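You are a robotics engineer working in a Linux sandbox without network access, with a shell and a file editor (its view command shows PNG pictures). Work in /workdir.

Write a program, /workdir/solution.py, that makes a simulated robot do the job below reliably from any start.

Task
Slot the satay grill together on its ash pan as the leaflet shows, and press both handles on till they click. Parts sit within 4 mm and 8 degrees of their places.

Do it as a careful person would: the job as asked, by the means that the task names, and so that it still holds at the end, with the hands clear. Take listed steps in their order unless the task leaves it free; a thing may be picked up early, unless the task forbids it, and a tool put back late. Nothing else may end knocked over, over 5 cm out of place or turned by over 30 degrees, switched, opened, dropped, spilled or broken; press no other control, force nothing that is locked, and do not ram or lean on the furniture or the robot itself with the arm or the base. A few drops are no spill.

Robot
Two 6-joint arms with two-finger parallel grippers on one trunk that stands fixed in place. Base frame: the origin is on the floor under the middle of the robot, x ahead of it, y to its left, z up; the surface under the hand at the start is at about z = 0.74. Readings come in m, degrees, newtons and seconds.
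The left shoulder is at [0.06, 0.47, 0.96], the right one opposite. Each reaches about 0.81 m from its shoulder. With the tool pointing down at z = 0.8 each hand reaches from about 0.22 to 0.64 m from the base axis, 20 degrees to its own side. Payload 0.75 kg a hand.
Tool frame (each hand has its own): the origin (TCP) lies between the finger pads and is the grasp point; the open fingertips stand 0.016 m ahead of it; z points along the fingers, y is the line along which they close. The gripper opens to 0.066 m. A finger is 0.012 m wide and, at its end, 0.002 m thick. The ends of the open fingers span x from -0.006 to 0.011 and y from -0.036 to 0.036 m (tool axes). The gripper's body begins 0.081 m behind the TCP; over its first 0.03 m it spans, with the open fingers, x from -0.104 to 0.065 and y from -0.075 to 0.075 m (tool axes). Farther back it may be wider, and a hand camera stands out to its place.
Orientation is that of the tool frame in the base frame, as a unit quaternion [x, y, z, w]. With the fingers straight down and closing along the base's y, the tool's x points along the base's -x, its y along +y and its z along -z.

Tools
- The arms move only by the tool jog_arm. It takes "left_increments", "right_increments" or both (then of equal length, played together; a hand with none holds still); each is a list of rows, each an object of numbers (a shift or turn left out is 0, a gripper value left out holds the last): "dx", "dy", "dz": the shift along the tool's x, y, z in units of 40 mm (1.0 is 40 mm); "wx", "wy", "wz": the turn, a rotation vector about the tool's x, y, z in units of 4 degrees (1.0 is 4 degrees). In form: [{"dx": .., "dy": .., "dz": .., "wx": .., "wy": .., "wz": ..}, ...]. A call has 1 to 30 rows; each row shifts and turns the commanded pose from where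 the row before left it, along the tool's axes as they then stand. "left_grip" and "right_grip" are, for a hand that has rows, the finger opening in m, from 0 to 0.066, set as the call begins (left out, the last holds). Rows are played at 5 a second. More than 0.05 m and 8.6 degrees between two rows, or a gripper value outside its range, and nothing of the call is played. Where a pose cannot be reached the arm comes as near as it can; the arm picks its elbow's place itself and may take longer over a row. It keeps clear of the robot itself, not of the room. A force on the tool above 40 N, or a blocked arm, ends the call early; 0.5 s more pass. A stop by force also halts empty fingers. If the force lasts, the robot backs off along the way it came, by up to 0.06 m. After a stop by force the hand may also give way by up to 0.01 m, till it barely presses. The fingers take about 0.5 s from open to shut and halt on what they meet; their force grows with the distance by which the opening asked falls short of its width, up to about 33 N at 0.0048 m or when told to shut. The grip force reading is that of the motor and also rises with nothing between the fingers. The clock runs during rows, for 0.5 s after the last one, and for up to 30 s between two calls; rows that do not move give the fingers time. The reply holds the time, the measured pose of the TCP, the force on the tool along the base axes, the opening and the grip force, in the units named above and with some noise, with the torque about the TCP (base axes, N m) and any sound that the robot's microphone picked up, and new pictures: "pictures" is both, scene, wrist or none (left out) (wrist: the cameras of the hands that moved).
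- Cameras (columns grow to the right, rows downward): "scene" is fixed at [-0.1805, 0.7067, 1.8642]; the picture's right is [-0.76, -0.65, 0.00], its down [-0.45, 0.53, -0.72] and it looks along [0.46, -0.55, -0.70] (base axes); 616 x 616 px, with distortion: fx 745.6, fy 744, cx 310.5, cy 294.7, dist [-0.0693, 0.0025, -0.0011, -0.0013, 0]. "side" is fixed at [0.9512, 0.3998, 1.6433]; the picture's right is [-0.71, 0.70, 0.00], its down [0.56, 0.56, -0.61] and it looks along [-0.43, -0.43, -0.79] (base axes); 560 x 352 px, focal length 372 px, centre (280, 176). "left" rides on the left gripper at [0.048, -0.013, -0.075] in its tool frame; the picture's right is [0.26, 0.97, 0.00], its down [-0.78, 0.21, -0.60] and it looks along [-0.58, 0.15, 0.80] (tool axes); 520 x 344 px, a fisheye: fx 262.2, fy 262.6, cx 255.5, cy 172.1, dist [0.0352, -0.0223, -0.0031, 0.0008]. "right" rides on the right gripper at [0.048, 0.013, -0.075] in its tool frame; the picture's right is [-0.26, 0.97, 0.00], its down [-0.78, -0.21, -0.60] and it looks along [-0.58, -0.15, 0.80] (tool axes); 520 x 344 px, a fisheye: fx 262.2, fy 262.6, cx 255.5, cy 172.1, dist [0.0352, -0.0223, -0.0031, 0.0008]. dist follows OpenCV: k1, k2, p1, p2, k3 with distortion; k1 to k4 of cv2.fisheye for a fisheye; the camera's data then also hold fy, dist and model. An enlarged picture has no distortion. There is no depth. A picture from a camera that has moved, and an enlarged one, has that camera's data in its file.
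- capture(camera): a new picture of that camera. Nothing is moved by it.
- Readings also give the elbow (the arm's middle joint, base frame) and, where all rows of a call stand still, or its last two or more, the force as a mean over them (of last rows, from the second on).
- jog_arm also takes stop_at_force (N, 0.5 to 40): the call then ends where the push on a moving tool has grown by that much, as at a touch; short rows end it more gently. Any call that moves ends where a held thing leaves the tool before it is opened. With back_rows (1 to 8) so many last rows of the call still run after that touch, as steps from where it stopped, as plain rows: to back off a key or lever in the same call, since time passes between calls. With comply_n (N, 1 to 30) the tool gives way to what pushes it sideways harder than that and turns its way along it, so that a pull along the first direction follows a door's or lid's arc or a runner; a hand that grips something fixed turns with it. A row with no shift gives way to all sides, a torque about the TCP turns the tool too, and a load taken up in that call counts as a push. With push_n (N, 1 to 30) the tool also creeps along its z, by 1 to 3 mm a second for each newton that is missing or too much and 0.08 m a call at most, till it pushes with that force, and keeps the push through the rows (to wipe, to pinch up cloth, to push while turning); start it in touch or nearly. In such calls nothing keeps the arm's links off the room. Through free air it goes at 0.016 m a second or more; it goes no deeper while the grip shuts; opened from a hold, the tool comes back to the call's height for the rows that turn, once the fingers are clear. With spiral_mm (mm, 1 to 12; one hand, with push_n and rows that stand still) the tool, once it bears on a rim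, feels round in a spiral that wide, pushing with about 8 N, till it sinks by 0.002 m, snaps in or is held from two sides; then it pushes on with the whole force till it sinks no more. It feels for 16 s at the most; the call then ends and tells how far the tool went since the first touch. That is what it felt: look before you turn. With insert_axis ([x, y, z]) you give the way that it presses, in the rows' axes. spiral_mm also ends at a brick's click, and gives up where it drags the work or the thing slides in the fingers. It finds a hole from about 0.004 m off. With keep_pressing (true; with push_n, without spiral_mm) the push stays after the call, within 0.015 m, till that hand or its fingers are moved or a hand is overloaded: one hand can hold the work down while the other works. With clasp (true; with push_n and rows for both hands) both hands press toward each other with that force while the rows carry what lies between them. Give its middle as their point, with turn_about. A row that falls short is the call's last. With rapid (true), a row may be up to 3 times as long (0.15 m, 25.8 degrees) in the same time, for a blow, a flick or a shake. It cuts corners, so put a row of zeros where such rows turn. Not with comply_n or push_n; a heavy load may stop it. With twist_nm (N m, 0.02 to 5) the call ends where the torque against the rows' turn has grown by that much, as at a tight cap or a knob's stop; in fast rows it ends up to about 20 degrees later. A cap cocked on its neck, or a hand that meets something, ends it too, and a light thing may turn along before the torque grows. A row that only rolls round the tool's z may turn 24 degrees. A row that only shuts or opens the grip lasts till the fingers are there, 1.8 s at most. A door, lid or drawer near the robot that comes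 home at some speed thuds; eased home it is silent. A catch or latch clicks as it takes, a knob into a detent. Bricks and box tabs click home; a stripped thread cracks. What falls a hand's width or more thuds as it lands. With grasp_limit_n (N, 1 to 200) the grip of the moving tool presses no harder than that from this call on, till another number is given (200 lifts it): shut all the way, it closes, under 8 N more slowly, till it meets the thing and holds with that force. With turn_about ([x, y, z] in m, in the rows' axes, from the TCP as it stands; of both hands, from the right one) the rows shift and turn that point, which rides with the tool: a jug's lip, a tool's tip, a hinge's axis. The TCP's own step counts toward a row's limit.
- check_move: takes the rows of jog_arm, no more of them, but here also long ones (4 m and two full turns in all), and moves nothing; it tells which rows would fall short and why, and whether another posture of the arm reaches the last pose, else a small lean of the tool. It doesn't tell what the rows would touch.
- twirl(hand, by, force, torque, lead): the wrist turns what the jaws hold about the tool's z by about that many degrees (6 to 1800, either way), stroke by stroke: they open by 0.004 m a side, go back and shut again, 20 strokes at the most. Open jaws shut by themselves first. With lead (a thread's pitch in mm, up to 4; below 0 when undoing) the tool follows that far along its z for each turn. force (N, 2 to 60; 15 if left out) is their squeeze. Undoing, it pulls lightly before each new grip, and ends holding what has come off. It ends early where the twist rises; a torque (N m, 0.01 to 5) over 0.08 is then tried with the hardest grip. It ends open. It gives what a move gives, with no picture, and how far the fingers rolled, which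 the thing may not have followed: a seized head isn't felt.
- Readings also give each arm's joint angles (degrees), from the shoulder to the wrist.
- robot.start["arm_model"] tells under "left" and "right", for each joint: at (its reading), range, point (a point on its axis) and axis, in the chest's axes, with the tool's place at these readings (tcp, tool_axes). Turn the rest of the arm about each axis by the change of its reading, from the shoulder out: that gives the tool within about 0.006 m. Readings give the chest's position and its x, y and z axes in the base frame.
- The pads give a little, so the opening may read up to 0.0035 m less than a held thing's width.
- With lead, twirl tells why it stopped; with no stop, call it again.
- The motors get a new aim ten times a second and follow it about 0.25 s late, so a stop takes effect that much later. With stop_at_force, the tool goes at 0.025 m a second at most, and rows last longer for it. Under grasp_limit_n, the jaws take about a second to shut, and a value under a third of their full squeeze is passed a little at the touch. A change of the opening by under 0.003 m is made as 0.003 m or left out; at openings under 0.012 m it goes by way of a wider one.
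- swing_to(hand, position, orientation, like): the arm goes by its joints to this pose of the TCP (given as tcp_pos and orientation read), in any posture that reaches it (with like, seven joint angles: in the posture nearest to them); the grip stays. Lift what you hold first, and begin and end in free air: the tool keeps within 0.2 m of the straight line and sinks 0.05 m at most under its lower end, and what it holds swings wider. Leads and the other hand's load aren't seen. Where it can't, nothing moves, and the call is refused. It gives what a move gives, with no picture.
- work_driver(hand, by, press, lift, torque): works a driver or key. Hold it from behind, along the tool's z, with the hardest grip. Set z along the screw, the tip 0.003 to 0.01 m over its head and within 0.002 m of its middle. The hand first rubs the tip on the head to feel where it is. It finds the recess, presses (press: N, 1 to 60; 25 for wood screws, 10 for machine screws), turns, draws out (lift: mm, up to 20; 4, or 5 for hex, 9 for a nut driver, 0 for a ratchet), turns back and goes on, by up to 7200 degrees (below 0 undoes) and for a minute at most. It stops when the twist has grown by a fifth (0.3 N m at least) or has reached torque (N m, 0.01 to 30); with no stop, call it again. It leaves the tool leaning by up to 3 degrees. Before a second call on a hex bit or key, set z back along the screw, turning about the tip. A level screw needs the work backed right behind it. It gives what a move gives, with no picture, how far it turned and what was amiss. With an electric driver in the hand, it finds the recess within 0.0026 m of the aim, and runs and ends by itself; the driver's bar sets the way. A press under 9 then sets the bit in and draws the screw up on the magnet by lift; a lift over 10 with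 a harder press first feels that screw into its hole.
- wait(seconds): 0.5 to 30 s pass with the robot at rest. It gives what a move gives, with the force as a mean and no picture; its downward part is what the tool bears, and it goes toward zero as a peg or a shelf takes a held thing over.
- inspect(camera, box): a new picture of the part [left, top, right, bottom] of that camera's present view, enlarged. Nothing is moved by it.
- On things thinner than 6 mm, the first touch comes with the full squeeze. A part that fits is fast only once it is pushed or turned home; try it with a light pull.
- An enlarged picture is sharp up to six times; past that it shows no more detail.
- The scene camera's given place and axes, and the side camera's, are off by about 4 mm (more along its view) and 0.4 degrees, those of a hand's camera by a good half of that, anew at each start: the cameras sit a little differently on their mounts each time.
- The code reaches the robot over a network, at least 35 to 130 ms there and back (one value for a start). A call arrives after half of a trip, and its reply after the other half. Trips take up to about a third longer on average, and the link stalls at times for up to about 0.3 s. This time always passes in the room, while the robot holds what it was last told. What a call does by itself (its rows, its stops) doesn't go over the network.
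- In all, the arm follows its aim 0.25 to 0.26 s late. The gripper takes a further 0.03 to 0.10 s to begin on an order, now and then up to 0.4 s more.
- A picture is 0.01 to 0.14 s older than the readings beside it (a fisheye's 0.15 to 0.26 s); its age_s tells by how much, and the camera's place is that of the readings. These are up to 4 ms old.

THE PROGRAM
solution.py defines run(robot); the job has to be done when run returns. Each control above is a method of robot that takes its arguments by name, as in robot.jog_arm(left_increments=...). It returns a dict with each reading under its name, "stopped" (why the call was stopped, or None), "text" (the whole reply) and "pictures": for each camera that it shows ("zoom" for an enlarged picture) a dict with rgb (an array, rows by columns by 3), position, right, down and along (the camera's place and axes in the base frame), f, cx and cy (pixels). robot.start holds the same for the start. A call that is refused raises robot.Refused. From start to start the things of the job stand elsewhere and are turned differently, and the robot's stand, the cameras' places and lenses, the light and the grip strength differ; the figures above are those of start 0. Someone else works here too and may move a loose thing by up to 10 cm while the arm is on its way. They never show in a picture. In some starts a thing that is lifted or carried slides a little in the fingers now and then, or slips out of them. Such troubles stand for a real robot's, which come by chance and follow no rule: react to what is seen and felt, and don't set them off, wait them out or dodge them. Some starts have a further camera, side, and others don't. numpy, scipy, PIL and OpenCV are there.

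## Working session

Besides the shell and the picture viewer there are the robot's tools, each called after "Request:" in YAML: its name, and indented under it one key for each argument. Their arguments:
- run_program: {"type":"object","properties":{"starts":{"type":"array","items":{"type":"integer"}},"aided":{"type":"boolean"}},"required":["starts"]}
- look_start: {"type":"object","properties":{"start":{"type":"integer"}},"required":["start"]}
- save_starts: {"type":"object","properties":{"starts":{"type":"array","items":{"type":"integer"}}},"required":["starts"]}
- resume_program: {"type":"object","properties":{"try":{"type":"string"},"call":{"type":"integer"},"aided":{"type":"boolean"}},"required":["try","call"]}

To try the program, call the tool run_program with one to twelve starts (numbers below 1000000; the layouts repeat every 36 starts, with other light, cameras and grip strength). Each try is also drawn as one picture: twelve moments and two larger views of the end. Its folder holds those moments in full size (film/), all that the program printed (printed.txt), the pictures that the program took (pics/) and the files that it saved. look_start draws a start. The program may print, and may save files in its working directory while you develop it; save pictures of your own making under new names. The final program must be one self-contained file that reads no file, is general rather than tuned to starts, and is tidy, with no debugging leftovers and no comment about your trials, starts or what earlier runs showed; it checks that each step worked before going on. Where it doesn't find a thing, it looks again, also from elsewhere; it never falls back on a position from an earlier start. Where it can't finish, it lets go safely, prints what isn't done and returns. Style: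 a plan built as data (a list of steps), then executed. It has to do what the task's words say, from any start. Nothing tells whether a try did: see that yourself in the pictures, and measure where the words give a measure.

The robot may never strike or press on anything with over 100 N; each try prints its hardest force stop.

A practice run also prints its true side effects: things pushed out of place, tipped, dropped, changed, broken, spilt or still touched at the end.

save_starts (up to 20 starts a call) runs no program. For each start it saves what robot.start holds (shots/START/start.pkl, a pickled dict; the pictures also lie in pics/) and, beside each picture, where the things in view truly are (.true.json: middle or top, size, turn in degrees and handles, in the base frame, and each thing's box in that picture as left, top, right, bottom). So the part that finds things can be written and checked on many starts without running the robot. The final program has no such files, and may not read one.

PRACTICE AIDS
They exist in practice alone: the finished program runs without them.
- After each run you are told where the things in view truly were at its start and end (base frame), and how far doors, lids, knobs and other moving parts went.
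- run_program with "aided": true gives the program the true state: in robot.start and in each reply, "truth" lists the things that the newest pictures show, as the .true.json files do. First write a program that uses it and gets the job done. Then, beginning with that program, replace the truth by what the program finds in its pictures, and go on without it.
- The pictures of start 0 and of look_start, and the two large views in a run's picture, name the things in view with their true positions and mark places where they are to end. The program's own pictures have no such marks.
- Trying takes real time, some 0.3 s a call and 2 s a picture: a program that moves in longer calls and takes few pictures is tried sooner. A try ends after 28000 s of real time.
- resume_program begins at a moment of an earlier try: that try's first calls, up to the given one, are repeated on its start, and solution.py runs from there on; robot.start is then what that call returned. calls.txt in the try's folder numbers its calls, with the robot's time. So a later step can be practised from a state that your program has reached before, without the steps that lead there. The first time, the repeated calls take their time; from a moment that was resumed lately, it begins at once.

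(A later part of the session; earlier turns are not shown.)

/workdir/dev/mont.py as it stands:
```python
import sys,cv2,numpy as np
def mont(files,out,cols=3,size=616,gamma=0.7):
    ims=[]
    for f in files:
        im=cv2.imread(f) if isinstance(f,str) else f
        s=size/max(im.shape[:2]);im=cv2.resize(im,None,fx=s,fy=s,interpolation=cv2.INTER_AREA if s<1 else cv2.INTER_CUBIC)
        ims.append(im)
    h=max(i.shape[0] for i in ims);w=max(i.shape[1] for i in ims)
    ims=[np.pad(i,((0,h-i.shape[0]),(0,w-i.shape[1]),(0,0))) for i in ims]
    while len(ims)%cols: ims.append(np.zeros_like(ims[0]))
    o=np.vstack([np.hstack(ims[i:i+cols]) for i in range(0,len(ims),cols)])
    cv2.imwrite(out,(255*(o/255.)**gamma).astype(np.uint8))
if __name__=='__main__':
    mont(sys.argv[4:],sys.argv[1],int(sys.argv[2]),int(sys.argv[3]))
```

```bash
cd /workdir; cat src/75_stock.py src/35_finding.py
```

```text
# -------------------------------------------------------------------------- the stock

# Middles of the patches of the table that are searched for parts: where they are laid out, all of it
# strip by strip, and around a point.
RIGHT_HALF = [(-0.1, -0.21), (0.08, -0.21), (0.08, -0.38), (-0.1, -0.38)]
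STRIPS = [list(itertools.product((-0.13, 0.13), ys)) for ys in ((-0.1, 0.1), (-0.48, -0.3), (0.3, 0.42))]
AROUND = np.array([(-0.05, -0.04), (0.05, 0), (-0.03, 0.05)])
PATCH = np.array([(x, y, 0.01) for x in np.linspace(-0.1, 0.1, 5) for y in np.linspace(-0.1, 0.1, 5)])


class Stock:
    """Keeps track of the parts that lie about."""

    def __init__(self, cell, fitted):
        self.cell, self.fitted = cell, fitted

    def loose(self, kind=None):
        taken = [*self.fitted.values(), *(arm.held for arm in self.cell.arms)]
        return [part for part in self.cell.parts if part not in taken and kind in (None, part.kind)]

    def missing(self):
        return KIT - Counter(part.kind for part in self.cell.parts)

    def peer(self, points, direction=Z, urge=4):
        """A lasting view of some points by the nearer free hand, from about this direction."""
        cell = self.cell
        arm = min(cell.arms, key=lambda arm: (arm.held is not None, np.linalg.norm(arm.shoulder - points.mean(0))))
        cell.aim_camera(arm, points, lambda d: urge * (1 - d @ direction))
        arm.rest()
        view = cell.picture(arm.name)
        cell.measure([view], [arm], {})
        return view.frozen(cell.limbs(), HAND_DOUBT)

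    def overview(self, centres):
        """Lasting views of the surroundings of some points by the fixed cameras, with the hands out of the way."""
        cell = self.cell
        cell.withdraw()
        return [cell.close_up(name, centre, 0.16).frozen(cell.limbs(), FIXED_DOUBT)
                for centre in centres for name in cell.fixed_cameras]

    def retrieve(self, part, likely):
        """Find a large part that has fallen by its edges alone, given some likely poses. Tells whether it could."""
        cell, back = self.cell, inverse(part.parent.pose)
        places = list(falls(part, [thing for thing in cell.things() if thing is not part], 250))
        part.pose = places[0]
        box = apply(part.pose, part.shape.box)
        views = [self.peer(box, unit(Z + 0.5 * s * Y)) for s in SIGNS] + self.overview([box.mean(0)])
        starts = [(10, back @ T, spread(2, 3)) for T in likely]
        starts += [(0, back @ T, carried(spread(8, 10), pose(-part.shape.middle))) for T in places]
        refit(views, cell.things(), part, starts, guesses=40, rounds=5)
        log('retrieve', round(part.seen), round(part.match, 2), mmdeg(untwist(part.pose)))
        snap('retrieve', views, cell.things())
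        return part.match > (0.5 if any(gap(T, part.pose)[0] < 0.01 for T in likely) else 0.63)

    def search(self, patches, height):
        """Look these patches over up to a height, forget the parts that are gone, and find those that are missing."""
        cell = self.cell
        centres = apply(cell.board.pose, np.c_[patches, np.zeros(len(patches))])
        views = [self.peer(centre + PATCH) for centre in centres] + self.overview(centres)
        for part in self.loose():
            before, part.doubt = part.local, level_doubt(part.pose, 1.5, 1)
            fit(views, cell.things(), [part], [part])
            if part.seen > 10 and part.match < 0.35:
                log('forget', part.kind, part.pose[:3, 3] / MM, part.seen, part.match)
                cell.parts.remove(part)
            part.local = before
        low = np.maximum(centres.min(0) - (0.15, 0.15, 0.012), cell.table.pose[:3, 3] + TABLE.low - 0.02)
        for kind in ("grate", "side plate", "end plate", "dividing plate", "handle", "bar"):
            if self.missing()[kind]:
                self.gather(Hunt(kind, views, cell.things(), low, centres.max(0) + (0.19, 0.19, height)))
        snap('stock', views[:4], cell.things())

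    def gather(self, hunt):
        """Take the parts that a search turns up into the stock."""
        for _ in range(self.missing()[hunt.kind] + 6):
            part = self.missing()[hunt.kind] and hunt.next(self.peer)
            if part:
                part.attach(self.cell.board)
                self.cell.parts.append(part)
                if part.kind == "handle":
                    self.find_slot(part, hunt.views)

    def find_slot(self, handle, views):
        """Roll a handle's model till its slot is where the real one is; look at its sides if need be."""
        cell, odds = self.cell, []
        for T in sorted((handle.shape.spun(handle.pose, roll) for roll in ROLLS), key=lambda T: T[2, 2]):
            shades, fitting = slot_shades(views, cell.things(), T), abs(T[:3, 2] @ handle.pose[:3, 2]) > 0.7
            if T[2, 2] < 0.7 and (np.median(shades) > 0.1 if shades else fitting):
                direction = unit(np.copysign(1, T[2, 1]) * T[:3, 1] - T[:3, 2])
                view = self.peer(apply(T, np.outer((-15, 0, 15), X * MM)), direction, 8)
                shades = slot_shades([view], cell.things(), T) or shades
            log('slot', round(T[2, 2], 2), fitting, np.array(shades))
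            slotted = np.sign(np.median(shades) - (0.12 if fitting else 0.3)) if shades else 0
            odds.append((2 * slotted + fitting + 0.5 * T[2, 2], T))
            if odds[-1][0] > 2:
                break
        handle.pose = best(odds)

    def complete(self, near=None):
        """Find the parts that are not known: round a point if one is given, and farther afield while any lack."""
        usual, pan = (RIGHT_HALF, 0.05), (AROUND + np.multiply(NEST, MM), 0.125)
        first = usual if near is None else (AROUND + apply(inverse(self.cell.board.pose), near)[:2], 0.125)
        for patches, height in [first, usual, pan] + [(strip, 0.05) for strip in STRIPS]:
            if self.missing():
                self.search(patches, height)
# ---------------------------------------------------------------------------- finding

def likeness(tints, material):
    """Log likelihood that these colours, taken beside the board's, are those of a material."""
    stray = STRAYS[material]
    span, miss = (LEVEL - UPRIGHT)[material] / stray, (tints - UPRIGHT[material]) / stray
    share = np.clip((miss * span).sum(-1) / np.maximum((span * span).sum(-1), 1e-6), 0, 1)
    return -3.5 * np.log1p(((miss - share[..., None] * span) ** 2).sum(-1) / 4) - np.log(stray).sum(-1)


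class Stains:
    """For each cell of a view, how much more it looks like a material than like what should be there.

    For a slender part, any streak on the bare board or table counts as well.
    """

    CELL = 3

    def __init__(self, view, things, material, slender, points):
        self.eye, self.grid = view.frame.pose[:3, 3], view.size // self.CELL
        columns, rows = self.grid * self.CELL
        cells = cv2.resize(view.rgb[:rows, :columns], tuple(self.grid), interpolation=cv2.INTER_AREA)
        tints = tint(cells).reshape(-1, 3)
        self.rays = view.rays((np.indices(self.grid).T.reshape(-1, 2) + 0.5) * self.CELL - 0.5)
        hits = cast(things + view.blinds, self.eye, self.rays)
        names = np.array(list(MATERIALS))[hits.material]
        ground = np.isin(names, ("board", "table")) & (hits.normal[:, 2] > 0.9)
        if ground.any():
            casts = tints[ground] - LEVEL[hits.material[ground]]
            tints -= np.median(casts[casts[:, 0] >= np.quantile(casts[:, 0], 0.3)], axis=0)
        self.stain = (np.clip(likeness(tints, material) - likeness(tints, hits.material), -2, 2) / 2).astype("f")
        if slender:
            radius = round(0.013 * view.focal[0] / np.linalg.norm(self.eye - points.mean(0)) / self.CELL)
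            streaks = (tint(cells) - tint(cv2.medianBlur(cells.astype("B"), 2 * radius + 1))) / (0.15, 0.08, 0.04)
            self.stain = np.maximum(self.stain, np.minimum(np.linalg.norm(streaks, axis=2).ravel() * ground - 1, 0.7))
        depth = np.where(self.grown(np.isin(names, ("robot", "paper", "unknown")), 5), 0, hits.distance)
        self.cells, self.shown = np.zeros(len(points), "i"), np.zeros(len(points), bool)
        for some in np.array_split(np.arange(len(points)), 40):
            pixels = view.project(points[some])
            shown = view.shows(pixels, self.CELL) & (ground.sum() > 500)
            self.cells[some] = np.where(shown, ((pixels + 0.5) // self.CELL) @ (1, self.grid[0]), 0)
            self.shown[some] = shown & (np.linalg.norm(points[some] - self.eye, axis=1) < depth[self.cells[some]] + MM)

    def grown(self, mask, cells):
        return cv2.dilate(mask.astype("B").reshape(self.grid[::-1]), np.ones((cells, cells))).ravel() > 0

    def explain(self, part):
        """Wipe out the stain that a part accounts for."""
        self.stain[self.grown(cast([part], self.eye, self.rays).body == 0, 3)] = -0.2

    def before_points(self):
        return self.stain[self.cells] * self.shown


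def level_doubt(T, sideways, yaw, height=0.1, tilt=0.2):
    """Doubt about a thing at T that may have slid and turned on what it rests on."""
    return carried(spread((sideways, sideways, height), (tilt, tilt, yaw)), pose(axes=T[:3, :3]))


def settle(part, things):
    """Let a part come to rest on the things under it, if that moves it only a little. Tells whether so."""
    shape, T = part.shape, part.pose
    for _ in range(3):
        points, middle = apply(T, shape.point[::2]), apply(T, shape.middle)
        floor = np.full(len(points), BOARD_TOP + TABLE.high[2])
        for thing in things:
            if thing is not part and thing.traced:
                heights = np.arange(-12, 9)[:, None] * MM + np.round(points[:, 2], 3)
                probes = apply(inverse(thing.pose), points * (1, 1, 0) + (heights - 0.5 * MM)[..., None] * Z)
                inside = thing.shape.outside_box(probes) < 0
                inside[inside] = thing.shape.outside(probes[inside]).min(1, initial=1) < 0
                floor = np.maximum(floor, (heights * inside).max(0))
        lifts = np.c_[np.ones(len(points)), np.cross(points - middle, Z)[:, :2]]
        rise, *tip = linprog([1, 0, 0], -lifts, points[:, 2] - floor, bounds=[(-1, 1)] + [(-0.3, 0.3)] * 2).x
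        T = pose(middle) @ twist([0, 0, rise, *tip, 0]) @ pose(-middle) @ T
    near = np.linalg.norm(apply(T, shape.box) - apply(part.pose, shape.box), axis=1).mean() < 5.5 * MM
    if near:
        part.local = part.local @ inverse(part.pose) @ T
    return near


def falls(part, things, count):
    """So many poses in which a falling part may meet these things, from straight down to wide of that."""
    shakes = np.random.default_rng(0).normal(0, (0.026, 0.026, 0, 0.4, 0.4, 0.3), (count, 6))
    for shake in shakes * np.sqrt(np.linspace(0, 1, count))[:, None]:
        T = shifted(part.shape.spun(part.pose, twist(shake * (0, 0, 0, 1, 1, 1))), shake[:3])
        above = T[:3, 3] + 20 * Z
        rays = apply(T, part.shape.point[::2]) - above
        depths = cast(things, above, unit(rays)).distance - np.linalg.norm(rays, axis=1)
        yield shifted(T, -depths.min(initial=0.4) * Z)


class Hunt:
    """A search for parts of one kind in a box: first by their colour in all views, then by their edges."""

    VOXEL = 3 * MM

    def __init__(self, kind, views, things, low, high):
        self.kind, self.shape, self.views, self.things, self.low = kind, SHAPES[kind], views, list(things), low
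        self.size = np.ceil((high - low) / self.VOXEL).astype(int)
        self.points = low.astype("f") + np.indices(self.size, "f").reshape(3, -1).T * self.VOXEL
        self.random, self.filling = np.random.default_rng(0), self.shape.filling(60) - self.shape.middle
        self.stains = [Stains(view, things, self.shape.material[0], kind == "bar", self.points) for view in views]
        self.penalty = np.zeros(len(self.points), "f")
        for thing in things:
            if thing.shape in (BOARD, TABLE):
                corners = apply(thing.pose, thing.shape.corners[0])
                self.penalty[((self.points > corners.min(0) - Z) & (self.points < corners.max(0) - MM)).all(1)] = 1

    def merits(self, clue, places, turns):
        cells = np.rint((self.filling @ turns.as_matrix().swapaxes(1, 2) + (places - self.low)[:, None]) / self.VOXEL)
        inside = ((cells >= 0) & (cells < self.size)).all(-1)
        clues = clue[np.ravel_multi_index(cells.astype(int).T, self.size, mode="clip").T]
        return np.where(inside, clues, -0.5).mean(1)

    def guess(self):
        """The best pose by colour that a round of random trials comes to, and its merit."""
        stain, shown = sum(s.before_points() for s in self.stains), sum(s.shown for s in self.stains)
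        clue = (stain - 0.2) / (shown + 0.5) - self.penalty
        random, odds = self.random, np.maximum(clue, 0) ** 3 + 1e-9
        faces = Rotation.from_euler("x", 90 * random.choice(4, (6000, 1), p=(0.4, 0.25, 0.1, 0.25)), degrees=True)
        turns = Rotation.from_euler("z", random.uniform(0, 2 * np.pi, (6000, 1))) * faces
        turns = Rotation.from_rotvec(random.normal(0, 0.5, (6000, 3)) * (random.random((6000, 1)) < 0.3)) * turns
        places = random.choice(self.points, 6000, p=odds / odds.sum()) - turns.apply(random.choice(self.filling, 6000))
        for scale, keep in zip(np.geomspace(1, 0.08, 14), np.geomspace(150, 1, 14).round().astype(int)):
            tilts = np.arccos(np.abs(turns.as_matrix()[:, 2]).max(1).clip(0, 1))
            merits = self.merits(clue, places, turns) - 0.15 * tilts
            broods = merits.reshape(-1, 25)
            fittest = (broods.argmax(1) + 25 * np.arange(len(broods)))[np.argsort(-broods.max(1))[:keep]].repeat(25)
            shake = random.normal(0, scale, (len(fittest), 6)) * (np.arange(len(fittest)) % 25 > 0)[:, None]
            places = places[fittest] + shake[:, :3] * (8 * MM, 8 * MM, 4 * MM)
            turns = Rotation.from_rotvec(shake[:, 3:] * (0.1, 0.1, 0.25)) * turns[fittest]
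        return pose(places[0], turns[0].as_matrix()) @ pose(-self.shape.middle), merits.max()

    def match(self, part):
        """Fit a part to the views; these may give a little."""
        views = [view.frozen(view.blinds, view.frame.doubt) for view in self.views
                 if view.shows(view.project(part.pose[:3, 3]), -40)]
        return fit(views, self.things + [part], [part] + [view.frame for view in views], [part], guesses=20, rounds=4)

    def trial(self, T):
        """Fit a part from this pose. It scores the less, the less it could lie like that."""
        part = Frame(T, shape=self.shape, doubt=spread(3, 4), kind=self.kind)
        score = 0.6 * self.match(part)
        if settle(part, self.things):
            part.doubt = level_doubt(part.pose, 2, 2)
            score = self.match(part)
        body = apply(part.pose, self.filling + self.shape.middle)
        buried = max(np.mean(t.shape.outside(apply(inverse(t.pose), body)).min(1) < -MM) for t in self.things)
        return score * (buried < 0.15 and clearance([part], self.things) < 4 * MM), part

    def best_trial(self, T):
        return max((self.trial(self.shape.spun(T, move)) for move in ALIKE[self.kind]), key=lambda trial: trial[0])

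    def next(self, look_at):
        """The likeliest part that is not yet known, or None. A doubtful one gets a closer look."""
        T, merit = self.guess()
        tried = [self.shape.outside_box(apply(inverse(T), some)) < 4 * MM for some in np.array_split(self.points, 40)]
        self.penalty[np.concatenate(tried)] += 0.3
        if merit < 0.15:
            return None
        if self.kind in SMALL:
            T = self.shape.spun(T, turned(X, -np.arctan2(T[2, 1], T[2, 2]) / DEG))
        score, part = self.best_trial(T)
        log('  hunt', self.kind, round(merit, 2), [round(score)], round(part.seen), round(part.match, 2), apply(part.pose, self.shape.middle) / MM)
        if score > 10 and part.match > 0.45 and (score < 45 or part.match < 0.75):
            self.views.append(look_at(apply(part.pose, self.shape.box)))
            score, part = self.best_trial(part.pose)
            log('  closer', [round(score)], round(part.seen), round(part.match, 2), apply(part.pose, self.shape.middle) / MM)
        if score < 30 or part.match < (0.5 if score > 120 else 0.62):
            return None
        for stains in self.stains:
            stains.explain(part)
        self.things.append(part)
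        return part


def slot_shades(views, bodies, T):
    """How much darker a handle's underside is along its middle, were the handle at T, in the views that show it."""
    points = apply(T, np.stack(np.meshgrid(np.arange(-15, 16, 5), np.arange(-8, 9), 0), -1)[:, :, 0] * MM)
    shades = []
    for view in views:
        facing = unit((view.frame.pose - T)[:3, 3]) @ T[:3, 2] < -0.35
        if facing and visible(view, bodies, points[4:-4].reshape(-1, 3)).mean() > 0.8:
            light = np.median(tint(view.colours(view.project(points)))[..., 0], axis=1)
            light = np.convolve(light, np.ones(2) / 2, "valid")
            shades.append(max(min(light[:k].max(), light[k:].max()) - light[k] for k in range(4, len(light) - 4)))
    return shades
```

```bash
cd /workdir; cat src/40_arm.py
```

```text
# ------------------------------------------------------------------------------- arms

UPPER_ARM_END, FOREARM_LENGTH, HAND_LENGTH = np.array([0.0595, 0, 0.3]), 0.3, 0.1997
JOINT_RANGE = np.array([(-60, 110), (-60, 70), (20, 160), (-150, 150), (10, 123), (-172, 172)])
FULL_REACH, EASY_REACH, WIDE_OPEN = 0.603, 0.56, 0.066
RESTING = np.array([15.0, -10, 100, 0, 85, 15])
GIVE = np.array([0, 0.3, 0.2, 0.6, 0.6, 0.6])  # degrees for each newton metre
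# With the elbow straighter than this, the friction of shoulder and elbow reads as a force that
# stops the arm if they turn against each other. So there they are always urged the same way.
STRAIGHT_ELBOW, URGE = 55, np.array([0, -0.2, 0.4, 0, -0.2, 0])
SINKING = np.array([0, 10.4, 5.2, 0, 0, 0]) * MM  # of the wrist for each degree, at full stretch


class Servo:
    """Learns by how much each soft joint stays behind its command, from friction and from weight.

    The state is: the error of the commanded pose, the friction, a drifting rest and the give
    under a load (six numbers each), the arm's own sag (four), and how the shoulder's friction
    grows with what it bears.
    """

    def __init__(self):
        friction = (0.15, 1.15, 0.4, 0.17, 0.22, 0.17), (0.04, 0.15, 0.08, 0.05, 0.05, 0.05)
        drift, give = ((0,) * 6, (0.05,) * 6), (GIVE, (0, 0.08, 0.1, 0.3, 0.3, 0.3))
        sag, binding = ((2.8, 2.5, 1.1, 1.0), (0.5, 1.5, 0.5, 2.0)), ((0.085,), (0.025,))
        values, deviations = np.hstack([friction, drift, give, sag, binding])
        self.state = np.r_[np.zeros(6), values]
        self.doubt = block_diag(spread((2, 2, 10), (1, 1, 0.2)), np.diag(deviations ** 2))

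    @staticmethod
    def terms(q, ways, load):
        """The matrix that gives command minus angle from the state, for joints that move these ways."""
        slant = np.sin(np.cumsum([q[1] + 11, q[2] - 11, q[4] * np.cos(q[3] * DEG)]) * DEG) * (-0.3, -0.3, -0.1)
        sag = np.zeros((6, 4))
        sag[[1, 1, 2, 4], range(4)] = slant[0] + slant[1], slant[2], slant[1], slant[2]
        binding = np.eye(6)[1] * ways * (abs(slant @ (19, 13, 7) + load[1]) - 7)
        return np.c_[np.zeros((6, 6)), np.diag(ways), np.eye(6), np.diag(load), sag, binding]

    def unsettle(self, degrees):
        self.doubt[12:18, 12:18] += np.diag(np.square(degrees * np.array([0.5, 2, 1, 1, 1, 1])))

    def lose_command(self):
        self.doubt[:6], self.doubt[:, :6] = 0, 0
        self.doubt[:6, :6] = spread((2.5, 2.5, 6), 0.5)

    def learn(self, terms, lead, aim):
        """Take in a measured lead, given how the joints follow the aim; gives the correction of the command."""
        noise = aim @ spread(0.6, 0.16) @ aim.T + 0.06 ** 2 * np.eye(len(lead))
        gain = self.doubt @ terms.T @ np.linalg.inv(terms @ self.doubt @ terms.T + noise)
        self.state += gain @ (lead - terms @ self.state)
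        self.doubt -= gain @ terms @ self.doubt
        correction = twist(self.state[:6])
        self.state[:6] = 0
        return correction


class Arm:
    """One arm: its kinematics, their calibration by its camera, and its moves."""

    def __init__(self, robot, name):
        self.robot, self.name, self.side = robot, name, 1 if name == "left" else -1
        start = robot.start
        self.shoulder = np.add(start["chest position"], start["arm_model"][name]["point"][1]).round(3)
        self.errors, self.sightings, self.trim, self.failures = np.zeros(18), [], None, []
        self.error_prior = block_diag(np.diag(np.square([1.3, 0.6, 0.8, 3.5, 2, 2.5])),
                                      spread((12, 12, 5), 0.3), spread(0.7, 0.2))
        self.error_doubt = self.error_prior
        self.hand = Frame(pose(), shape=PALM, traced=False)
        self.tips = [Frame(pose(), self.hand, FINGER_TIPS[s]) for s in SIGNS]
        self.gripper = [self.hand] + self.tips + [Frame(pose(), tip, FINGER_ROOTS[s], traced=False)
                                                  for s, tip in zip(SIGNS, self.tips)]
        self.links = [Frame(pose(), shape=shape, traced=False) for shape in (UPPER_ARM, FOREARM)]
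        self.held, self.held_width, self.servo, self.still, self.heard_click = None, 0, Servo(), True, False
        self.read(start)
        self.command = self.chain(self.joints)[-1]
        self.anchor = pose(self.command[:3, 3])
        self.camera = Frame(inverse(self.command) @ camera_pose(start["pictures"][name]), self.hand)

    # Kinematics, as the motors have them and as they truly are.

    def chain(self, q):
        upper = turn(Z, -self.side * q[0]) @ turn(Y, q[1])
        lower = upper @ turn(Y, q[2]) @ turn(Z, -self.side * q[3])
        hand = lower @ turn(Y, q[4]) @ turn(Z, -self.side * q[5])
        elbow = self.shoulder + upper @ UPPER_ARM_END
        tcp = elbow + FOREARM_LENGTH * lower[:, 2] + HAND_LENGTH * hand[:, 2]
        return pose(self.shoulder, upper), pose(elbow, lower), pose(tcp, hand)

    def solve(self, T):
        """Joint angles for one pose of the tool, or for a stack of them."""
        x, y, z = (T[..., :3, 3] - HAND_LENGTH * T[..., :3, 2] - self.shoulder).T
        a, b, c = np.linalg.norm(UPPER_ARM_END), FOREARM_LENGTH, np.sqrt(x * x + y * y + z * z)
        crook = np.arctan2(UPPER_ARM_END[0], UPPER_ARM_END[2])
        cosines = (a * a + c * c - b * b) / (2 * a * c), (c * c - a * a - b * b) / (2 * a * b)
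        rise, bend = np.arccos(np.clip(cosines, -1, 1))
        heading, pitch = np.arctan2(y, x), np.arccos(z / c) - rise
        forearm = Rotation.from_euler("ZY", np.stack([heading, pitch + bend], -1)).as_matrix()
        u, v, w = (forearm.swapaxes(-1, -2) @ T[..., :3, :3]).T
        return np.stack([-self.side * heading, pitch - crook, bend + crook, -self.side * np.arctan2(w[1], w[0]),
                         np.arccos(np.clip(w[2], -1, 1)), -self.side * np.arctan2(v[2], -u[2])], -1) / DEG

    def swung(self, q, shoulder, elbow):
        """These joint angles with the shoulder and the elbow turned on, and the hand pointing as before."""
        before, after = (self.chain(angles)[-1] for angles in (q, q + np.array([0, shoulder, elbow, 0, 0, 0])))
        return self.solve(shifted(before, apply(after, -HAND_LENGTH * Z) - apply(before, -HAND_LENGTH * Z)))

    def bent(self, q):
        """These joint angles, with the hand drawn nearer if the elbow is too straight."""
        more = STRAIGHT_ELBOW + 2 - q[2]
        return self.swung(q, -more / 2, more) if more > 1 else q

    def stand(self, errors):
        return pose(self.shoulder) @ twist(errors[6:12]) @ pose(-self.shoulder)

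    def modelled(self, q, errors):
        return self.stand(errors) @ self.chain(q + errors[:6])[-1] @ twist(errors[12:])

    def trimmed(self, T):
        return T if self.trim is None else self.trim @ T

    def motor_pose(self, T):
        return inverse(self.trimmed(self.stand(self.errors))) @ T @ inverse(twist(self.errors[12:]))

    def joints_for(self, T):
        return self.solve(self.motor_pose(T)) - self.errors[:6]

    def stretch(self, T):
        """Distance from the shoulder to the wrist with the tool at T."""
        T = self.motor_pose(T)
        return np.linalg.norm(T[..., :3, 3] - HAND_LENGTH * T[..., :3, 2] - self.shoulder, axis=-1)

    def leant_to(self, T, stretch, most):
        """The pose T, turned by so many degrees at the most, so that the arm's stretch comes near to this."""
        reach = unit(apply(T, -HAND_LENGTH * Z) - self.shoulder)
        axis = np.cross(T[:3, 2], reach)
        angle = (self.stretch(T) - stretch) / (HAND_LENGTH * np.linalg.norm(axis) + MM) / DEG
        return pose(T[:3, 3], turn(unit(axis), np.clip(angle, -most, most)) @ T[:3, :3])

    def strain(self, T):
        """How awkward it is to hold the tool at T; inf where the arm cannot.

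        Near full stretch the joints' friction reads as a large force, which stops the arm.
        """
        stretch, q = self.stretch(T), self.joints_for(T)
        room = np.minimum(q - JOINT_RANGE[:, 0], JOINT_RANGE[:, 1] - q).min(-1)
        excess = np.maximum([(stretch - EASY_REACH) / 0.014, (stretch - 0.58) / 0.0045, (18 - room) / 9], 0)
        return np.where((stretch > FULL_REACH - 3 * MM) | (room < 2), np.inf, (excess ** 3).sum(0))

    def aversion(self, tools):
        """What each of these poses of the tool costs for having gone wrong more than once."""
        count = sum((np.linalg.norm((tools - T)[:, :3, 3], axis=1) < 0.025)
                    & (np.linalg.norm((tools - T)[:, :3, :3], axis=(1, 2)) < 0.4) for T in self.failures)
        return 5 * count * (count - 1)

    def posture(self, q, opening):
        """Set the arm's frames to these joint angles and this opening of the fingers."""
        for link, T in zip(self.links, self.chain(q + self.errors[:6])):
            link.local = self.stand(self.errors) @ T
        self.hand.local = self.trimmed(self.modelled(q, self.errors))
        for s, tip in zip(SIGNS, self.tips):
            tip.local = pose(Y * s * opening / 2)

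    def sensitivity(self, q):
        back = inverse(self.modelled(q, self.errors))
        moves = np.array([back @ self.modelled(q, self.errors + 1e-6 * e) for e in np.eye(len(self.errors))])
        return moves[:, [0, 1, 2, 2, 0, 1], [3, 3, 3, 1, 2, 0]].T / 1e-6

    def doubt(self):
        J = self.sensitivity(self.joints)
        return J @ self.error_doubt @ J.T + spread(0.8, 0.15)

    def seat_camera(self, shots):
        """Learn how the camera sits on the hand from the fingers' outlines in some shots."""
        camera, told, found = self.camera, self.camera.local, []
        for q, opening, view in shots:
            self.posture(q, opening)
            camera.local, camera.doubt = told, spread((2.5, 2.5, 5), 0.25)
            found.append((fit([view], self.gripper, [camera], guesses=150, rounds=5), camera.local))
        camera.local, camera.doubt = best(found), spread(1, 0.25)
        for q, opening, view in shots * 2:
            self.posture(q, opening)
            camera.doubt = camera.doubt + spread(0.1, 0.005)
            fit([view], self.gripper, [camera])
        log('mount', self.name, camera.local[:3, 3] / MM, [round(v.match, 2) for _, _, v in shots])

    def calibrate(self):
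        """Take the hand's pose as it was just seen, and fit the arm's errors to all such sightings."""
        del self.sightings[10:-25]
        self.sightings.append((self.joints, self.hand.local, self.hand.doubt))
        for _ in range(3 if len(self.sightings) < 6 else 1):
            total = np.linalg.inv(self.error_prior)
            pull = -total @ self.errors
            for q, seen, doubt in self.sightings:
                J, miss = self.sensitivity(q), untwist(inverse(self.modelled(q, self.errors)) @ seen)
                weight = np.linalg.inv(doubt + spread(0.5, 0.08))
                if len(self.sightings) >= 6:
                    weight /= np.sqrt(1 + miss @ weight @ miss / 12)
                total, pull = total + J.T @ weight @ J, pull + J.T @ weight @ miss
            self.error_doubt = np.linalg.inv(total)
            self.errors = self.errors + self.error_doubt @ pull

    def believe_sighting(self):
        """Let small moves from here on start from the hand's pose as it was just seen."""
        self.trim = self.hand.local @ inverse(self.modelled(self.joints, self.errors))

    # Readings and moves.

    def read(self, reply):
        """Take the joint angles from a reply, sharpened by the tool's pose, which is read more finely."""
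        q = np.delete(reply[self.name + "_joint angles"], 2).astype(float)
        told = pose(reply[self.name + "_tcp_pos"], Rotation.from_quat(reply[self.name + "_orientation"]).as_matrix())
        back = inverse(self.chain(q)[-1])
        J = np.array([untwist(back @ self.chain(q + 0.01 * e)[-1]) / 0.01 for e in np.eye(6)]).T
        weighted = J.T @ np.linalg.inv(spread(0.12, 0.04))
        self.joints = q + np.linalg.solve(weighted @ J + np.eye(6) / 0.035 ** 2, weighted @ untwist(back @ told))
        self.opening, self.reply = reply[self.name + "_width"], reply
        self.posture(self.joints, self.opening)

    def send(self, commands, **options):
        """Play commanded joint angles, one for each row. Tells whether the robot stopped short."""
        rows, poses = [], [self.command]
        for q in commands:
            start, goal = poses[-1], self.chain(q)[-1]
            count = int(max(np.divide(gap(start, goal), (0.048, 8.3)))) + 1
            for k in range(count):
                poses.append(blend(start, goal, (k + 1) / count))
                step = untwist(inverse(poses[-2]) @ poses[-1]) / np.repeat([0.04, 4 * DEG], 3)
                rows.append(dict(zip(("dx", "dy", "dz", "wx", "wy", "wz"), step.round(7).tolist())))
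        if "grip" in options:
            options[self.name + "_grip"] = float(options.pop("grip"))
        for first in range(0, len(rows), 30):
            self.read(self.robot.jog_arm(**{self.name + "_increments": rows[first:first + 30]}, **options))
            self.command, self.still = poses[-1], False
            self.heard_click |= bool(re.search("heard:.*(snap|click)", self.reply["text"]))
            log_reply(self)
            stopped = self.reply["stopped"] or "out of reach" in self.reply["text"]
            if stopped:
                self.command = self.chain(self.joints + 0.8 * self.lead(self.joints))[-1]
                self.anchor = pose(self.command[:3, 3])
                self.servo.lose_command()
                break
        if self.held and self.opening < 0.4 * self.held_width:
            raise Trouble(f"the {self.held.kind} slipped out of the {self.name} hand")
        return bool(stopped)

    def levers(self, q, point):
        """The torques with which the joints make a point of the tool push with one newton along each axis."""
        upper, lower, hand = self.chain(q)
        axes = [-self.side * Z, upper[:3, 1], upper[:3, 1],
                -self.side * lower[:3, 2], lower[:3, 1], -self.side * hand[:3, 2]]
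        pivots = [self.shoulder] * 2 + [lower[:3, 3]] + [apply(hand, -HAND_LENGTH * Z)] * 3
        return np.cross(axes, apply(hand, point) - pivots)

    def terms(self, q, ways):
        """The servo model's terms, with the load that the hand holds."""
        part = self.held
        load = self.levers(q, apply(part.local, part.shape.middle)) @ Z * WEIGHTS[part.kind] if part else np.zeros(6)
        return self.servo.terms(q, ways, load)

    def lead(self, q, ways=0):
        """By how much the command has to be ahead of joints that move these ways."""
        return self.terms(q, ways * np.ones(6)) @ self.servo.state

    def tacked(self, start, path):
        """The path, changed so that near full stretch shoulder and elbow take turns, first the one that lifts."""
        def crossing(step):
            change = step[1] - step[0]
            return np.sign(change[2]) * (change[1] * change[2] < -1e-9 and min(step[0][2], step[1][2]) < STRAIGHT_ELBOW)

        for crossed, steps in itertools.groupby(zip([start, *path], path), crossing):
            (first, *_), rows = zip(*steps)
            top = np.minimum(first, rows[-1])
            up, down = (first - top) @ SINKING, (rows[-1] - top) @ SINKING
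            if crossed and min(up, down) > 2 * MM:
                between = first + (rows[-1] - first) * up / (up + down)
                top = self.swung(between, *(top - between)[1:3])
                distance = gap(self.chain(first)[-1], self.chain(rows[-1])[-1])[0]
                pace = np.clip(distance / len(rows), 4 * MM, (up + down) / len(rows))
                legs = (first, top, up), (top, rows[-1], down)
                rows = [a + (b - a) * share for a, b, way in legs for share in eased(way / pace)]
            yield from rows

    def follow(self, path, free=True, **options):
        """Run through joint angles, one set for each row, leading each joint by what it stays behind.

        In free air, the outcome teaches the servo model.
        """
        before, path, commands, ways, sinking = self.joints, list(self.tacked(self.joints, path)), [], np.zeros(6), 0
        for q, last in zip(path, [before, *path]):
            ways = np.clip(ways + (q - last) / (0.05, 0.04, 0.1, 0.15, 0.15, 0.2), -1, 1)
            sinking = np.clip(sinking + (q - last) @ SINKING / (0.4 * MM), -1, 1)
            if q[2] < STRAIGHT_ELBOW:
                ways[1:3], q = sinking, q + sinking * URGE
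            commands.append(q + self.lead(q, ways))
        stopped = self.send(commands + commands[-1:], **options)
        self.servo.unsettle(0.01 + 0.008 * np.sqrt(np.abs(self.joints - before)))
        if free and not stopped:
            terms, commanded = self.terms(self.joints, ways), self.solve(self.command)
            nudges = np.array([twist(e) for e in np.eye(6) * 1e-5])
            terms[:, :6] = (commanded - self.solve(self.anchor @ nudges @ inverse(self.anchor) @ self.command)).T / 1e-5
            aim = (commanded - self.solve(self.command @ nudges)).T / 1e-5
            moved = self.joints - before
            telling = (np.abs(ways) == 1) & ((np.abs(moved) > 0.1) | ((path[-1] - self.joints) * ways > 0.06))
            telling[1:3] &= path[-1][2] >= STRAIGHT_ELBOW or moved[1:3] * sinking > 0.1
            correction = self.servo.learn(terms[telling], (commanded - self.joints)[telling], aim[telling])
            self.command = self.anchor @ correction @ inverse(self.anchor) @ self.command
        return stopped

    def rest(self, rows=1, **options):
        """Command the joints to where they are, so that they neither creep nor push."""
        q = self.joints + 0.5 * URGE * (self.joints[2] < STRAIGHT_ELBOW)
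        self.send([q + self.lead(q)] * rows, **options)
        self.still = True

    def push(self, T, direction, forces, **options):
        """Push along a direction with the fingertips at T, with one of these forces in each row."""
        q = self.joints_for(T)
        ways = np.clip((q - self.joints_for(shifted(T, -3 * MM * direction))) / 0.1, -1, 1)
        give = GIVE * (self.levers(q, FINGERTIP) @ direction)
        return self.send(q + self.lead(q, ways) + np.outer(forces, give), **options)

    def line(self, goal, pace, start=None):
        """Joint angles along the straight way to a pose, at about pace metres a row."""
        start = self.hand.pose if start is None else start
        distance, angle = gap(start, goal)
        return [self.joints_for(blend(start, goal, share)) for share in eased(max(distance, angle / 200) / pace)]


def eased(rows):
    """Shares of a way for a move of about so many rows that starts and ends gently."""
    count = int(np.ceil(rows + min(rows, 2)))
    speed = np.minimum(np.minimum(np.arange(count) + 1, (count - 0.6 - np.arange(count)) * 0.8), 2)
    return np.cumsum(speed) / speed.sum() if count else np.ones(1)


def clearance(movers, others, enough=0.03):
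    """The least distance between two sets of bodies, looked at up to enough."""
    least = enough
    others = [(b.shape, b.pose) for b in others]
    boxes = np.array([apply(T, shape.box) for shape, T in others])
    lows, highs = boxes.min(1), boxes.max(1)
    for mover in movers:
        T = mover.pose
        box = apply(T, mover.shape.box)
        for k in np.flatnonzero(np.maximum(lows - box.max(0), box.min(0) - highs).max(1) < least):
            between = inverse(others[k][1]) @ T
            for one, other, M in ((mover.shape, others[k][0], between), (others[k][0], mover.shape, inverse(between))):
                points = apply(M, one.skin)
                points = points[((points > other.low - enough) & (points < other.high + enough)).all(1)]
                least = min(least, other.outside(points).min(initial=enough))
    return least
```

```bash
cd /workdir; ls runs/045*; tail -5 runs/045_start7069/calls.txt; cat runs/045_start7069/printed.txt | head -20; grep -n -i "click\|snap" runs/045_start7069/calls.txt | head
```

```text
runs/045_start1008:
calls.txt
film
film.png
pics
printed.txt
solution.py

runs/045_start10115:
calls.txt
film
film.png
pics
printed.txt
solution.py

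runs/045_start2018:
calls.txt
film
film.png
pics
printed.txt
solution.py

runs/045_start3029:
calls.txt
film
film.png
pics
printed.txt
solution.py

runs/045_start4039:
calls.txt
film
film.png
pics
printed.txt
solution.py

runs/045_start5049:
calls.txt
film
film.png
pics
printed.txt
solution.py

runs/045_start6059:
calls.txt
film
film.png
pics
printed.txt
solution.py

runs/045_start7069:
calls.txt
film
film.png
pics
printed.txt
solution.py

runs/045_start8081:
calls.txt
film
film.png
pics
printed.txt
solution.py

runs/045_start9094:
calls.txt
film
film.png
pics
printed.txt
solution.py
1297 1696.6 s capture
1298 1696.8 s inspect
1299 1696.9 s inspect
1300 1700.7 s jog_arm
1301 1704.0 s jog_arm
Trying the outer left bar again: the bar slipped out of the right hand.
Trouble: the right handle does not come to sit
Not in place: right handle, left handle
```

```bash
cd /workdir; cat dev/stub.py | head -60; grep -h -n "heard" runs/044_start179/printed.txt | head -10
```

```text
import sys;sys.path.insert(0,'/workdir/dev')
import lib
run=lib.wrap(lib.run)
434:[704 1673s] REPLY ['heard: snap'] [-2.7, -0.8, 14.6]
479:[784 1875s] REPLY ['heard: snap'] [-1.5, 2.2, 12.6]
```

```bash
cd /workdir; grep -h -o "heard:[^.]*\." runs/0[24]*/printed.txt | sed 's/[0-9.]\+/N/g' | sort | uniq -c | sort -rn | head -20
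```

```text
     92 heard: snap'] [N
     76 heard: snap'] [-N
      1 heard: thud'] [N
      1 heard: thud'] [-N
      1 heard: thud', 'stopped in row N (right hand): the held thing left the tool; the commanded pose is now the measured one'] [-N
      1 heard: thud', 'stopped in row N (left hand): the held thing left the tool; the commanded pose is now the measured one'] [N
```

```bash
cd /workdir; cat dev/lib.py; sed -n 415,490p runs/044_start179/printed.txt | cut -c1-220
```

```text
import os
os.environ['OPENBLAS_NUM_THREADS']='1'
import glob,json,pickle,time,sys
for _f in sorted(glob.glob('/workdir/src/*.py')): exec(compile(open(_f).read(),_f,'exec'))
np.set_printoptions(legacy='1.25',suppress=True,precision=2,linewidth=170)
from mont import mont
def loadpic(f):
    f=f[:-4] if f.endswith('.png') else f
    j=json.load(open(f+'.json'));j['rgb']=cv2.imread(f+'.png')[:,:,::-1].copy();return j
def overlay(view,bodies,s=2,wanted=None):
    im=cv2.resize(view.rgb[:,:,::-1].astype(np.uint8),None,fx=s,fy=s,interpolation=cv2.INTER_CUBIC)
    t=trace(view,bodies,wanted or [b for b in bodies if b.traced],4)
    if t is None: return im
    o,m=search(view,t,np.full(len(t.body),4.));ok=((np.abs(o)<1.0)&(m>0.15)).any(1)
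    for p,k in zip(t.pixel,ok): cv2.circle(im,tuple((((p+.5)*s-.5)*16).astype(int)),int(8*s),(0,255,0) if k else (0,0,255),-1,cv2.LINE_AA,4)
    return im
def mmdeg(v): return np.r_[v[:3]/MM,v[3:]/DEG]
TABLE_=Shape(table=[block((-215,400),(-560,700),(-30,-10))])
def truth_scene(truth):
    b=[t for t in truth if 'board' in t['name']][0]['centre']
    board=Frame(pose((b[0],b[1],0.75)),shape=BOARD,kind='board')
    B=[board,Frame(pose(),board,TABLE_,traced=False,kind='table'),Frame(pose((0.015,0,0)),board,PAN,kind='pan')]
    for k,x,y,yaw in RACKS: B.append(Frame(pose((x*MM,y*MM,0),turn(Z,yaw)),board,SHAPES[k],kind=k))
    for t in truth:
        k=t['name'].split()[-1]
        if k in('grate','bar','handle') and t['tilt']==0:
            B.append(Frame(pose((*t['centre'][:2],t['foot_top_z'][0]),turn(Z,t['yaw']+(0 if k=='grate' else 90))),None,SHAPES[k],kind=k))
    return B
MOUNT0={'left':pose(np.array([47.67,-12.38,-74.8])*MM,Rotation.from_rotvec([-31.15,-23.98,72.44],degrees=True).as_matrix()),'right':pose(np.array([47.57,12.63,-75.0])*MM,Rotation.from_rotvec([-25.68,-33.37,100.8],degrees=True).as_matrix())}
def loadlog(run):
    """log with file names of the pictures filled in"""
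    L=pickle.load(open(f'/workdir/runs/{run}/log.pkl','rb'));F={c:iter(sorted(glob.glob(f'/workdir/runs/{run}/pics/*_{c}.png'),key=lambda f:int(os.path.basename(f).split('_')[0]))) for c in('left','right','scene','side','zoom')}
    for n,k,d in L:
        for c,p in d['pictures'].items(): p['file']=next(F[c])
    return L
exec(open('/workdir/dev/devrun.py').read())
[666 1579s] way directly 0.4 r#1 c0.4 lean18 at(6,23) w22/50 s544 n1
[668 1590s] travel right 40 err [ 0.06 -0.21 -0.32 -0.28 -0.27  0.11]
[669 1591s] aim left (4.985414477187967, 1519) 31 [-0.12  0.21  0.13]
[670 1593s] travel left 2 err [-0.03  0.02  0.09 -0.06 -0.07  0.1 ]
[675 1597s]   see handle 57 0.93 [-0.54 -0.14 -2.29 -0.14 -0.68 -0.02] [(179, 0.81), (214, 0.85), (248, 0.84), (90, 0.79)] trim [-0.2  -0.57 -0.37] [-0.37 -0.24 -0.46]
[676 1600s]   line [ 0.04 -0.61 -2.18  0.24 -0.22  0.01]
[677 1603s]   down 11 [-0.47 -2.61 15.41 -0.45  0.41  0.15] [2.2, 6.5, 12.1]
[678 1619s]   down 11 [-2.04 -0.44 15.68 -0.46  0.78  0.13] [1.9, 2.0, 0.1]
[679 1638s]   down 11 [-0.39 -0.55  6.    0.22 -0.71 -0.07] [17.8, 16.6, -1.5]
[680 1641s]   down 5 [-0.37  0.13  1.64  0.15 -0.26  0.27] [17.8, 15.3, -1.3]
[685 1646s]   see handle 52 0.93 [ 0.14  0.02  0.38 -0.03 -0.41  0.  ] [(166, 0.8), (198, 0.82), (231, 0.83), (85, 0.78)] trim [-0.19 -0.19 -0.76] [-0.67  0.21  0.38]
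[686 1651s]   down -2 [-0.87 -1.11  0.88 -0.04  0.08  0.16] [16.9, 14.4, 0.5]
[694 1660s]   see handle 58 0.9 [-0.64 -0.25  1.02  0.27 -0.1   0.01] [(190, 0.8), (205, 0.82), (245, 0.84), (93, 0.79)] trim [-0.39 -0.47 -0.47] [-0.56  0.04  0.62]
[694 1660s] PLACED right handle 1.3 mm 0.3 deg [  0.72 -99.69  95.01]
[695 1662s] travel right 2 err [ 0.07  0.31 -0.27  0.21  0.44 -0.04]
[699 1664s]   see handle 36 0.9 [-0.07 -0.06  0.03  0.09 -0.03  0.02] [(141, 0.75), (236, 0.83), (94, 0.8)] trim [-0.14 -0.13  0.11]
[700 1666s] glide right miss 4.97 mm 0.40 deg
[701 1667s] glide right miss 1.70 mm 0.40 deg
[703 1670s] glide right miss 1.66 mm 0.15 deg
[704 1673s] REPLY ['heard: snap'] [-2.7, -0.8, 14.6]
[704 1673s]   press 8 [-0.7  -2.2  -1.67] [-2.7, -0.8, 14.6]
[710 1681s]   see handle 37 0.87 [ 0.26 -0.37 -1.28  0.01 -0.1  -0.08] [(189, 0.8), (240, 0.84), (93, 0.78)] trim [-0.17 -0.56 -0.29]
[710 1681s] PLACED right handle 1.0 mm 0.4 deg [  0.53 -99.36  93.75]
[710 1681s] STEP left handle t 1047.2
[710 1682s] way by_the_board 4.2 r#0 c0.3 lean6 at(-2,23) w22/50 s420 n14 | r#141 c0.3 lean6 at(-2,23) w22/50 s556 n138 | l#141 c0.6 lean24 at(-7,24) w22/50 s538 n154 | l#0 c0.5 lean24 at(-7,24) w22/50 s562 n10
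[712 1690s] travel right 41 err [ 0.1   0.38 -0.11  0.06 -0.11 -0.09]
[716 1693s]   see handle 53 0.98 [ 0.48 -0.04  0.28 -0.13 -0.13  0.08] [(26, 0.94), (65, 0.98), (33, 0.97)] trim [-0.18  0.03  0.7 ]
[717 1695s] glide right miss 1.43 mm 0.44 deg
[719 1697s] glide right miss 1.08 mm 0.29 deg
[720 1699s] grasp right handle 20.799999999999997 [-0.29 -0.17 -0.88 -0.2  -0.07 -0.08]
[721 1701s] way by_the_board 4.0 r#141 c0.3 lean6 at(-2,22) w22/50 s556 n7 | l#141 c0.6 lean24 at(-7,24) w22/50 s538 n47 | l#0 c0.5 lean24 at(-7,24) w22/50 s562 n10
[723 1713s] travel right 20 err [-0.11  0.03 -0.89 -0.11  0.54 -0.12]
[727 1716s]   see handle 37 0.97 [ 0.66 -0.05  0.68 -0.2  -5.8  -0.23] [(88, 0.79), (231, 0.8), (18, 0.54)] trim [-0.11 -0.25 -0.87]
[728 1721s]   down 8 [ 2.16  2.98  6.51  0.47 -0.04 -0.01] [4.0, 6.8, 3.1]
[729 1724s]   down -2 [ 1.78  1.33 -0.26  0.28  0.04 -0.01] [10.8, 12.8, 12.3]
[731 1728s] way directly 1.1 l#0 c0.6 lean24 at(-7,24) w22/50 s539 n2 | l#0 c0.5 lean24 at(-7,24) w22/50 s562 n4
[733 1737s] travel left 27 err [ 0.13 -0.14  0.17 -0.35 -0.13  0.16]
[737 1740s]   see handle 41 0.97 [ 1.89  1.36 -0.03  0.07 -0.11  0.19] [(59, 0.85), (252, 0.83), (191, 0.74)] trim [-0.47 -0.04  0.13]
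[738 1742s] glide left miss 1.61 mm 0.20 deg
[740 1745s] glide left miss 0.90 mm 0.31 deg
[741 1747s] grasp left handle 21.1 [-0.03  0.05  0.67  0.03 -0.24  0.15]
[742 1750s] way directly 0.5 l#0 c0.5 lean24 at(-7,24) w22/50 s562 n1
[743 1758s] travel left 29 err [-0.14 -0.49  1.05  0.08 -0.19  0.03]
[744 1760s] aim right (5.076232956332304, 472) 31 [-0.04 -0.24  0.13]
[745 1765s] travel right 17 err [-0.08 -0.1  -0.48 -0.67 -0.08  0.48]
[750 1770s]   see handle 55 0.81 [ 0.01  0.08 -0.02  0.17  0.1   0.05] [(164, 0.78), (235, 0.76), (318, 0.79), (130, 0.78)] trim [-0.46  0.15 -0.12] [-0.53  0.09 -0.7 ]
[751 1774s]   line [-1.62  1.75  1.32  0.03  0.26  0.03]
[752 1777s]   line [-2.    0.32 -0.55 -0.15  0.06 -0.26]
[753 1781s]   line [ 0.59  2.27 -1.11  0.35  0.35  0.37]
[754 1784s]   line [-1.09  0.18 -5.19  0.19  0.19 -0.2 ]
[755 1787s]   line [-0.15 -0.93 -2.1  -0.1   0.1  -0.2 ]
[756 1789s]   down 11 [ 0.53 -2.04 16.1  -0.17 -0.54  0.01] [4.1, -5.0, 7.7]
[757 1802s]   down 11 [ 1.33 -3.67 15.7  -0.64 -0.96 -0.42] [1.3, -3.8, 8.6]
[759 1821s]   down 11 [ 0.06 -0.6   6.59  0.01  0.02 -0.09] [-2.5, 3.4, 1.0]
[760 1826s]   down 5 [ 0.29 -2.7   7.22 -0.16 -0.5   0.06] [2.0, -3.0, 5.3]
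[761 1841s]   down 5 [ 0.02 -0.74  2.01 -0.09 -0.07 -0.1 ] [4.8, -6.6, 2.5]
[766 1846s]   see handle 56 0.87 [-0.29 -0.05  0.29  0.    0.76 -0.13] [(180, 0.82), (218, 0.73), (302, 0.79), (113, 0.86)] trim [ 0.22  0.62 -0.2 ] [0.54 0.66 3.5 ]
[767 1852s]   down -2 [ 0.62 -2.22  1.24 -0.19 -0.13  0.12] [-0.2, 0.9, 4.2]
[775 1863s]   see handle 68 0.8 [-0.26 -1.03  0.86  1.01  0.06 -1.47] [(195, 0.82), (236, 0.73), (312, 0.79), (144, 0.75)] trim [-0.07  0.22 -0.31] [0.45 0.71 3.5 ]
[775 1864s] PLACED left handle 1.5 mm 1.8 deg [-0.26 99.   94.85]
[776 1865s] travel left 2 err [ 0.07  0.46 -0.59  0.02  0.25 -0.08]
[780 1868s]   see handle 49 0.74 [ 0.06 -0.02  0.01 -0.45 -0.1   0.26] [(145, 0.78), (318, 0.79), (167, 0.77)] trim [-0.23  1.06 -0.52]
[781 1870s] glide left miss 0.81 mm 0.32 deg
[783 1872s] glide left miss 1.56 mm 0.33 deg
[784 1875s] REPLY ['heard: snap'] [-1.5, 2.2, 12.6]
[784 1875s]   press 8 [-0.88  1.54 -2.47] [-1.5, 2.2, 12.6]
[790 1882s]   see handle 46 0.75 [ 0.1   0.24 -1.28  0.25  0.06 -0.26] [(215, 0.82), (325, 0.8), (145, 0.75)] trim [-0.23 -0.15 -0.44]
[790 1882s] PLACED left handle 1.0 mm 1.7 deg [-0.05 99.29 93.56]
[790 1882s] aim left (2.53262574470185, 165) 31 [-0.14 -0.05  0.15]
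[791 1886s] travel left 14 err [ 0.05 -0.67  1.41 -0.34 -0.07  0.82]
[791 1886s] aim right (2.832807711885711, 351) 31 [-0.07 -0.13  0.15]
[792 1887s] travel right 6 err [-0.1  -0.15 -0.26 -0.31 -0.04  0.38]
[798 1892s] AUDIT right end plate 49 0.71 0.6 mm 0.2 deg
[798 1892s] AUDIT left end plate 63 0.79 0.6 mm 0.8 deg
[798 1892s] AUDIT dividing plate 32 0.53 0.6 mm 0.3 deg
[798 1892s] AUDIT far side plate 87 0.82 0.5 mm 0.1 deg
```

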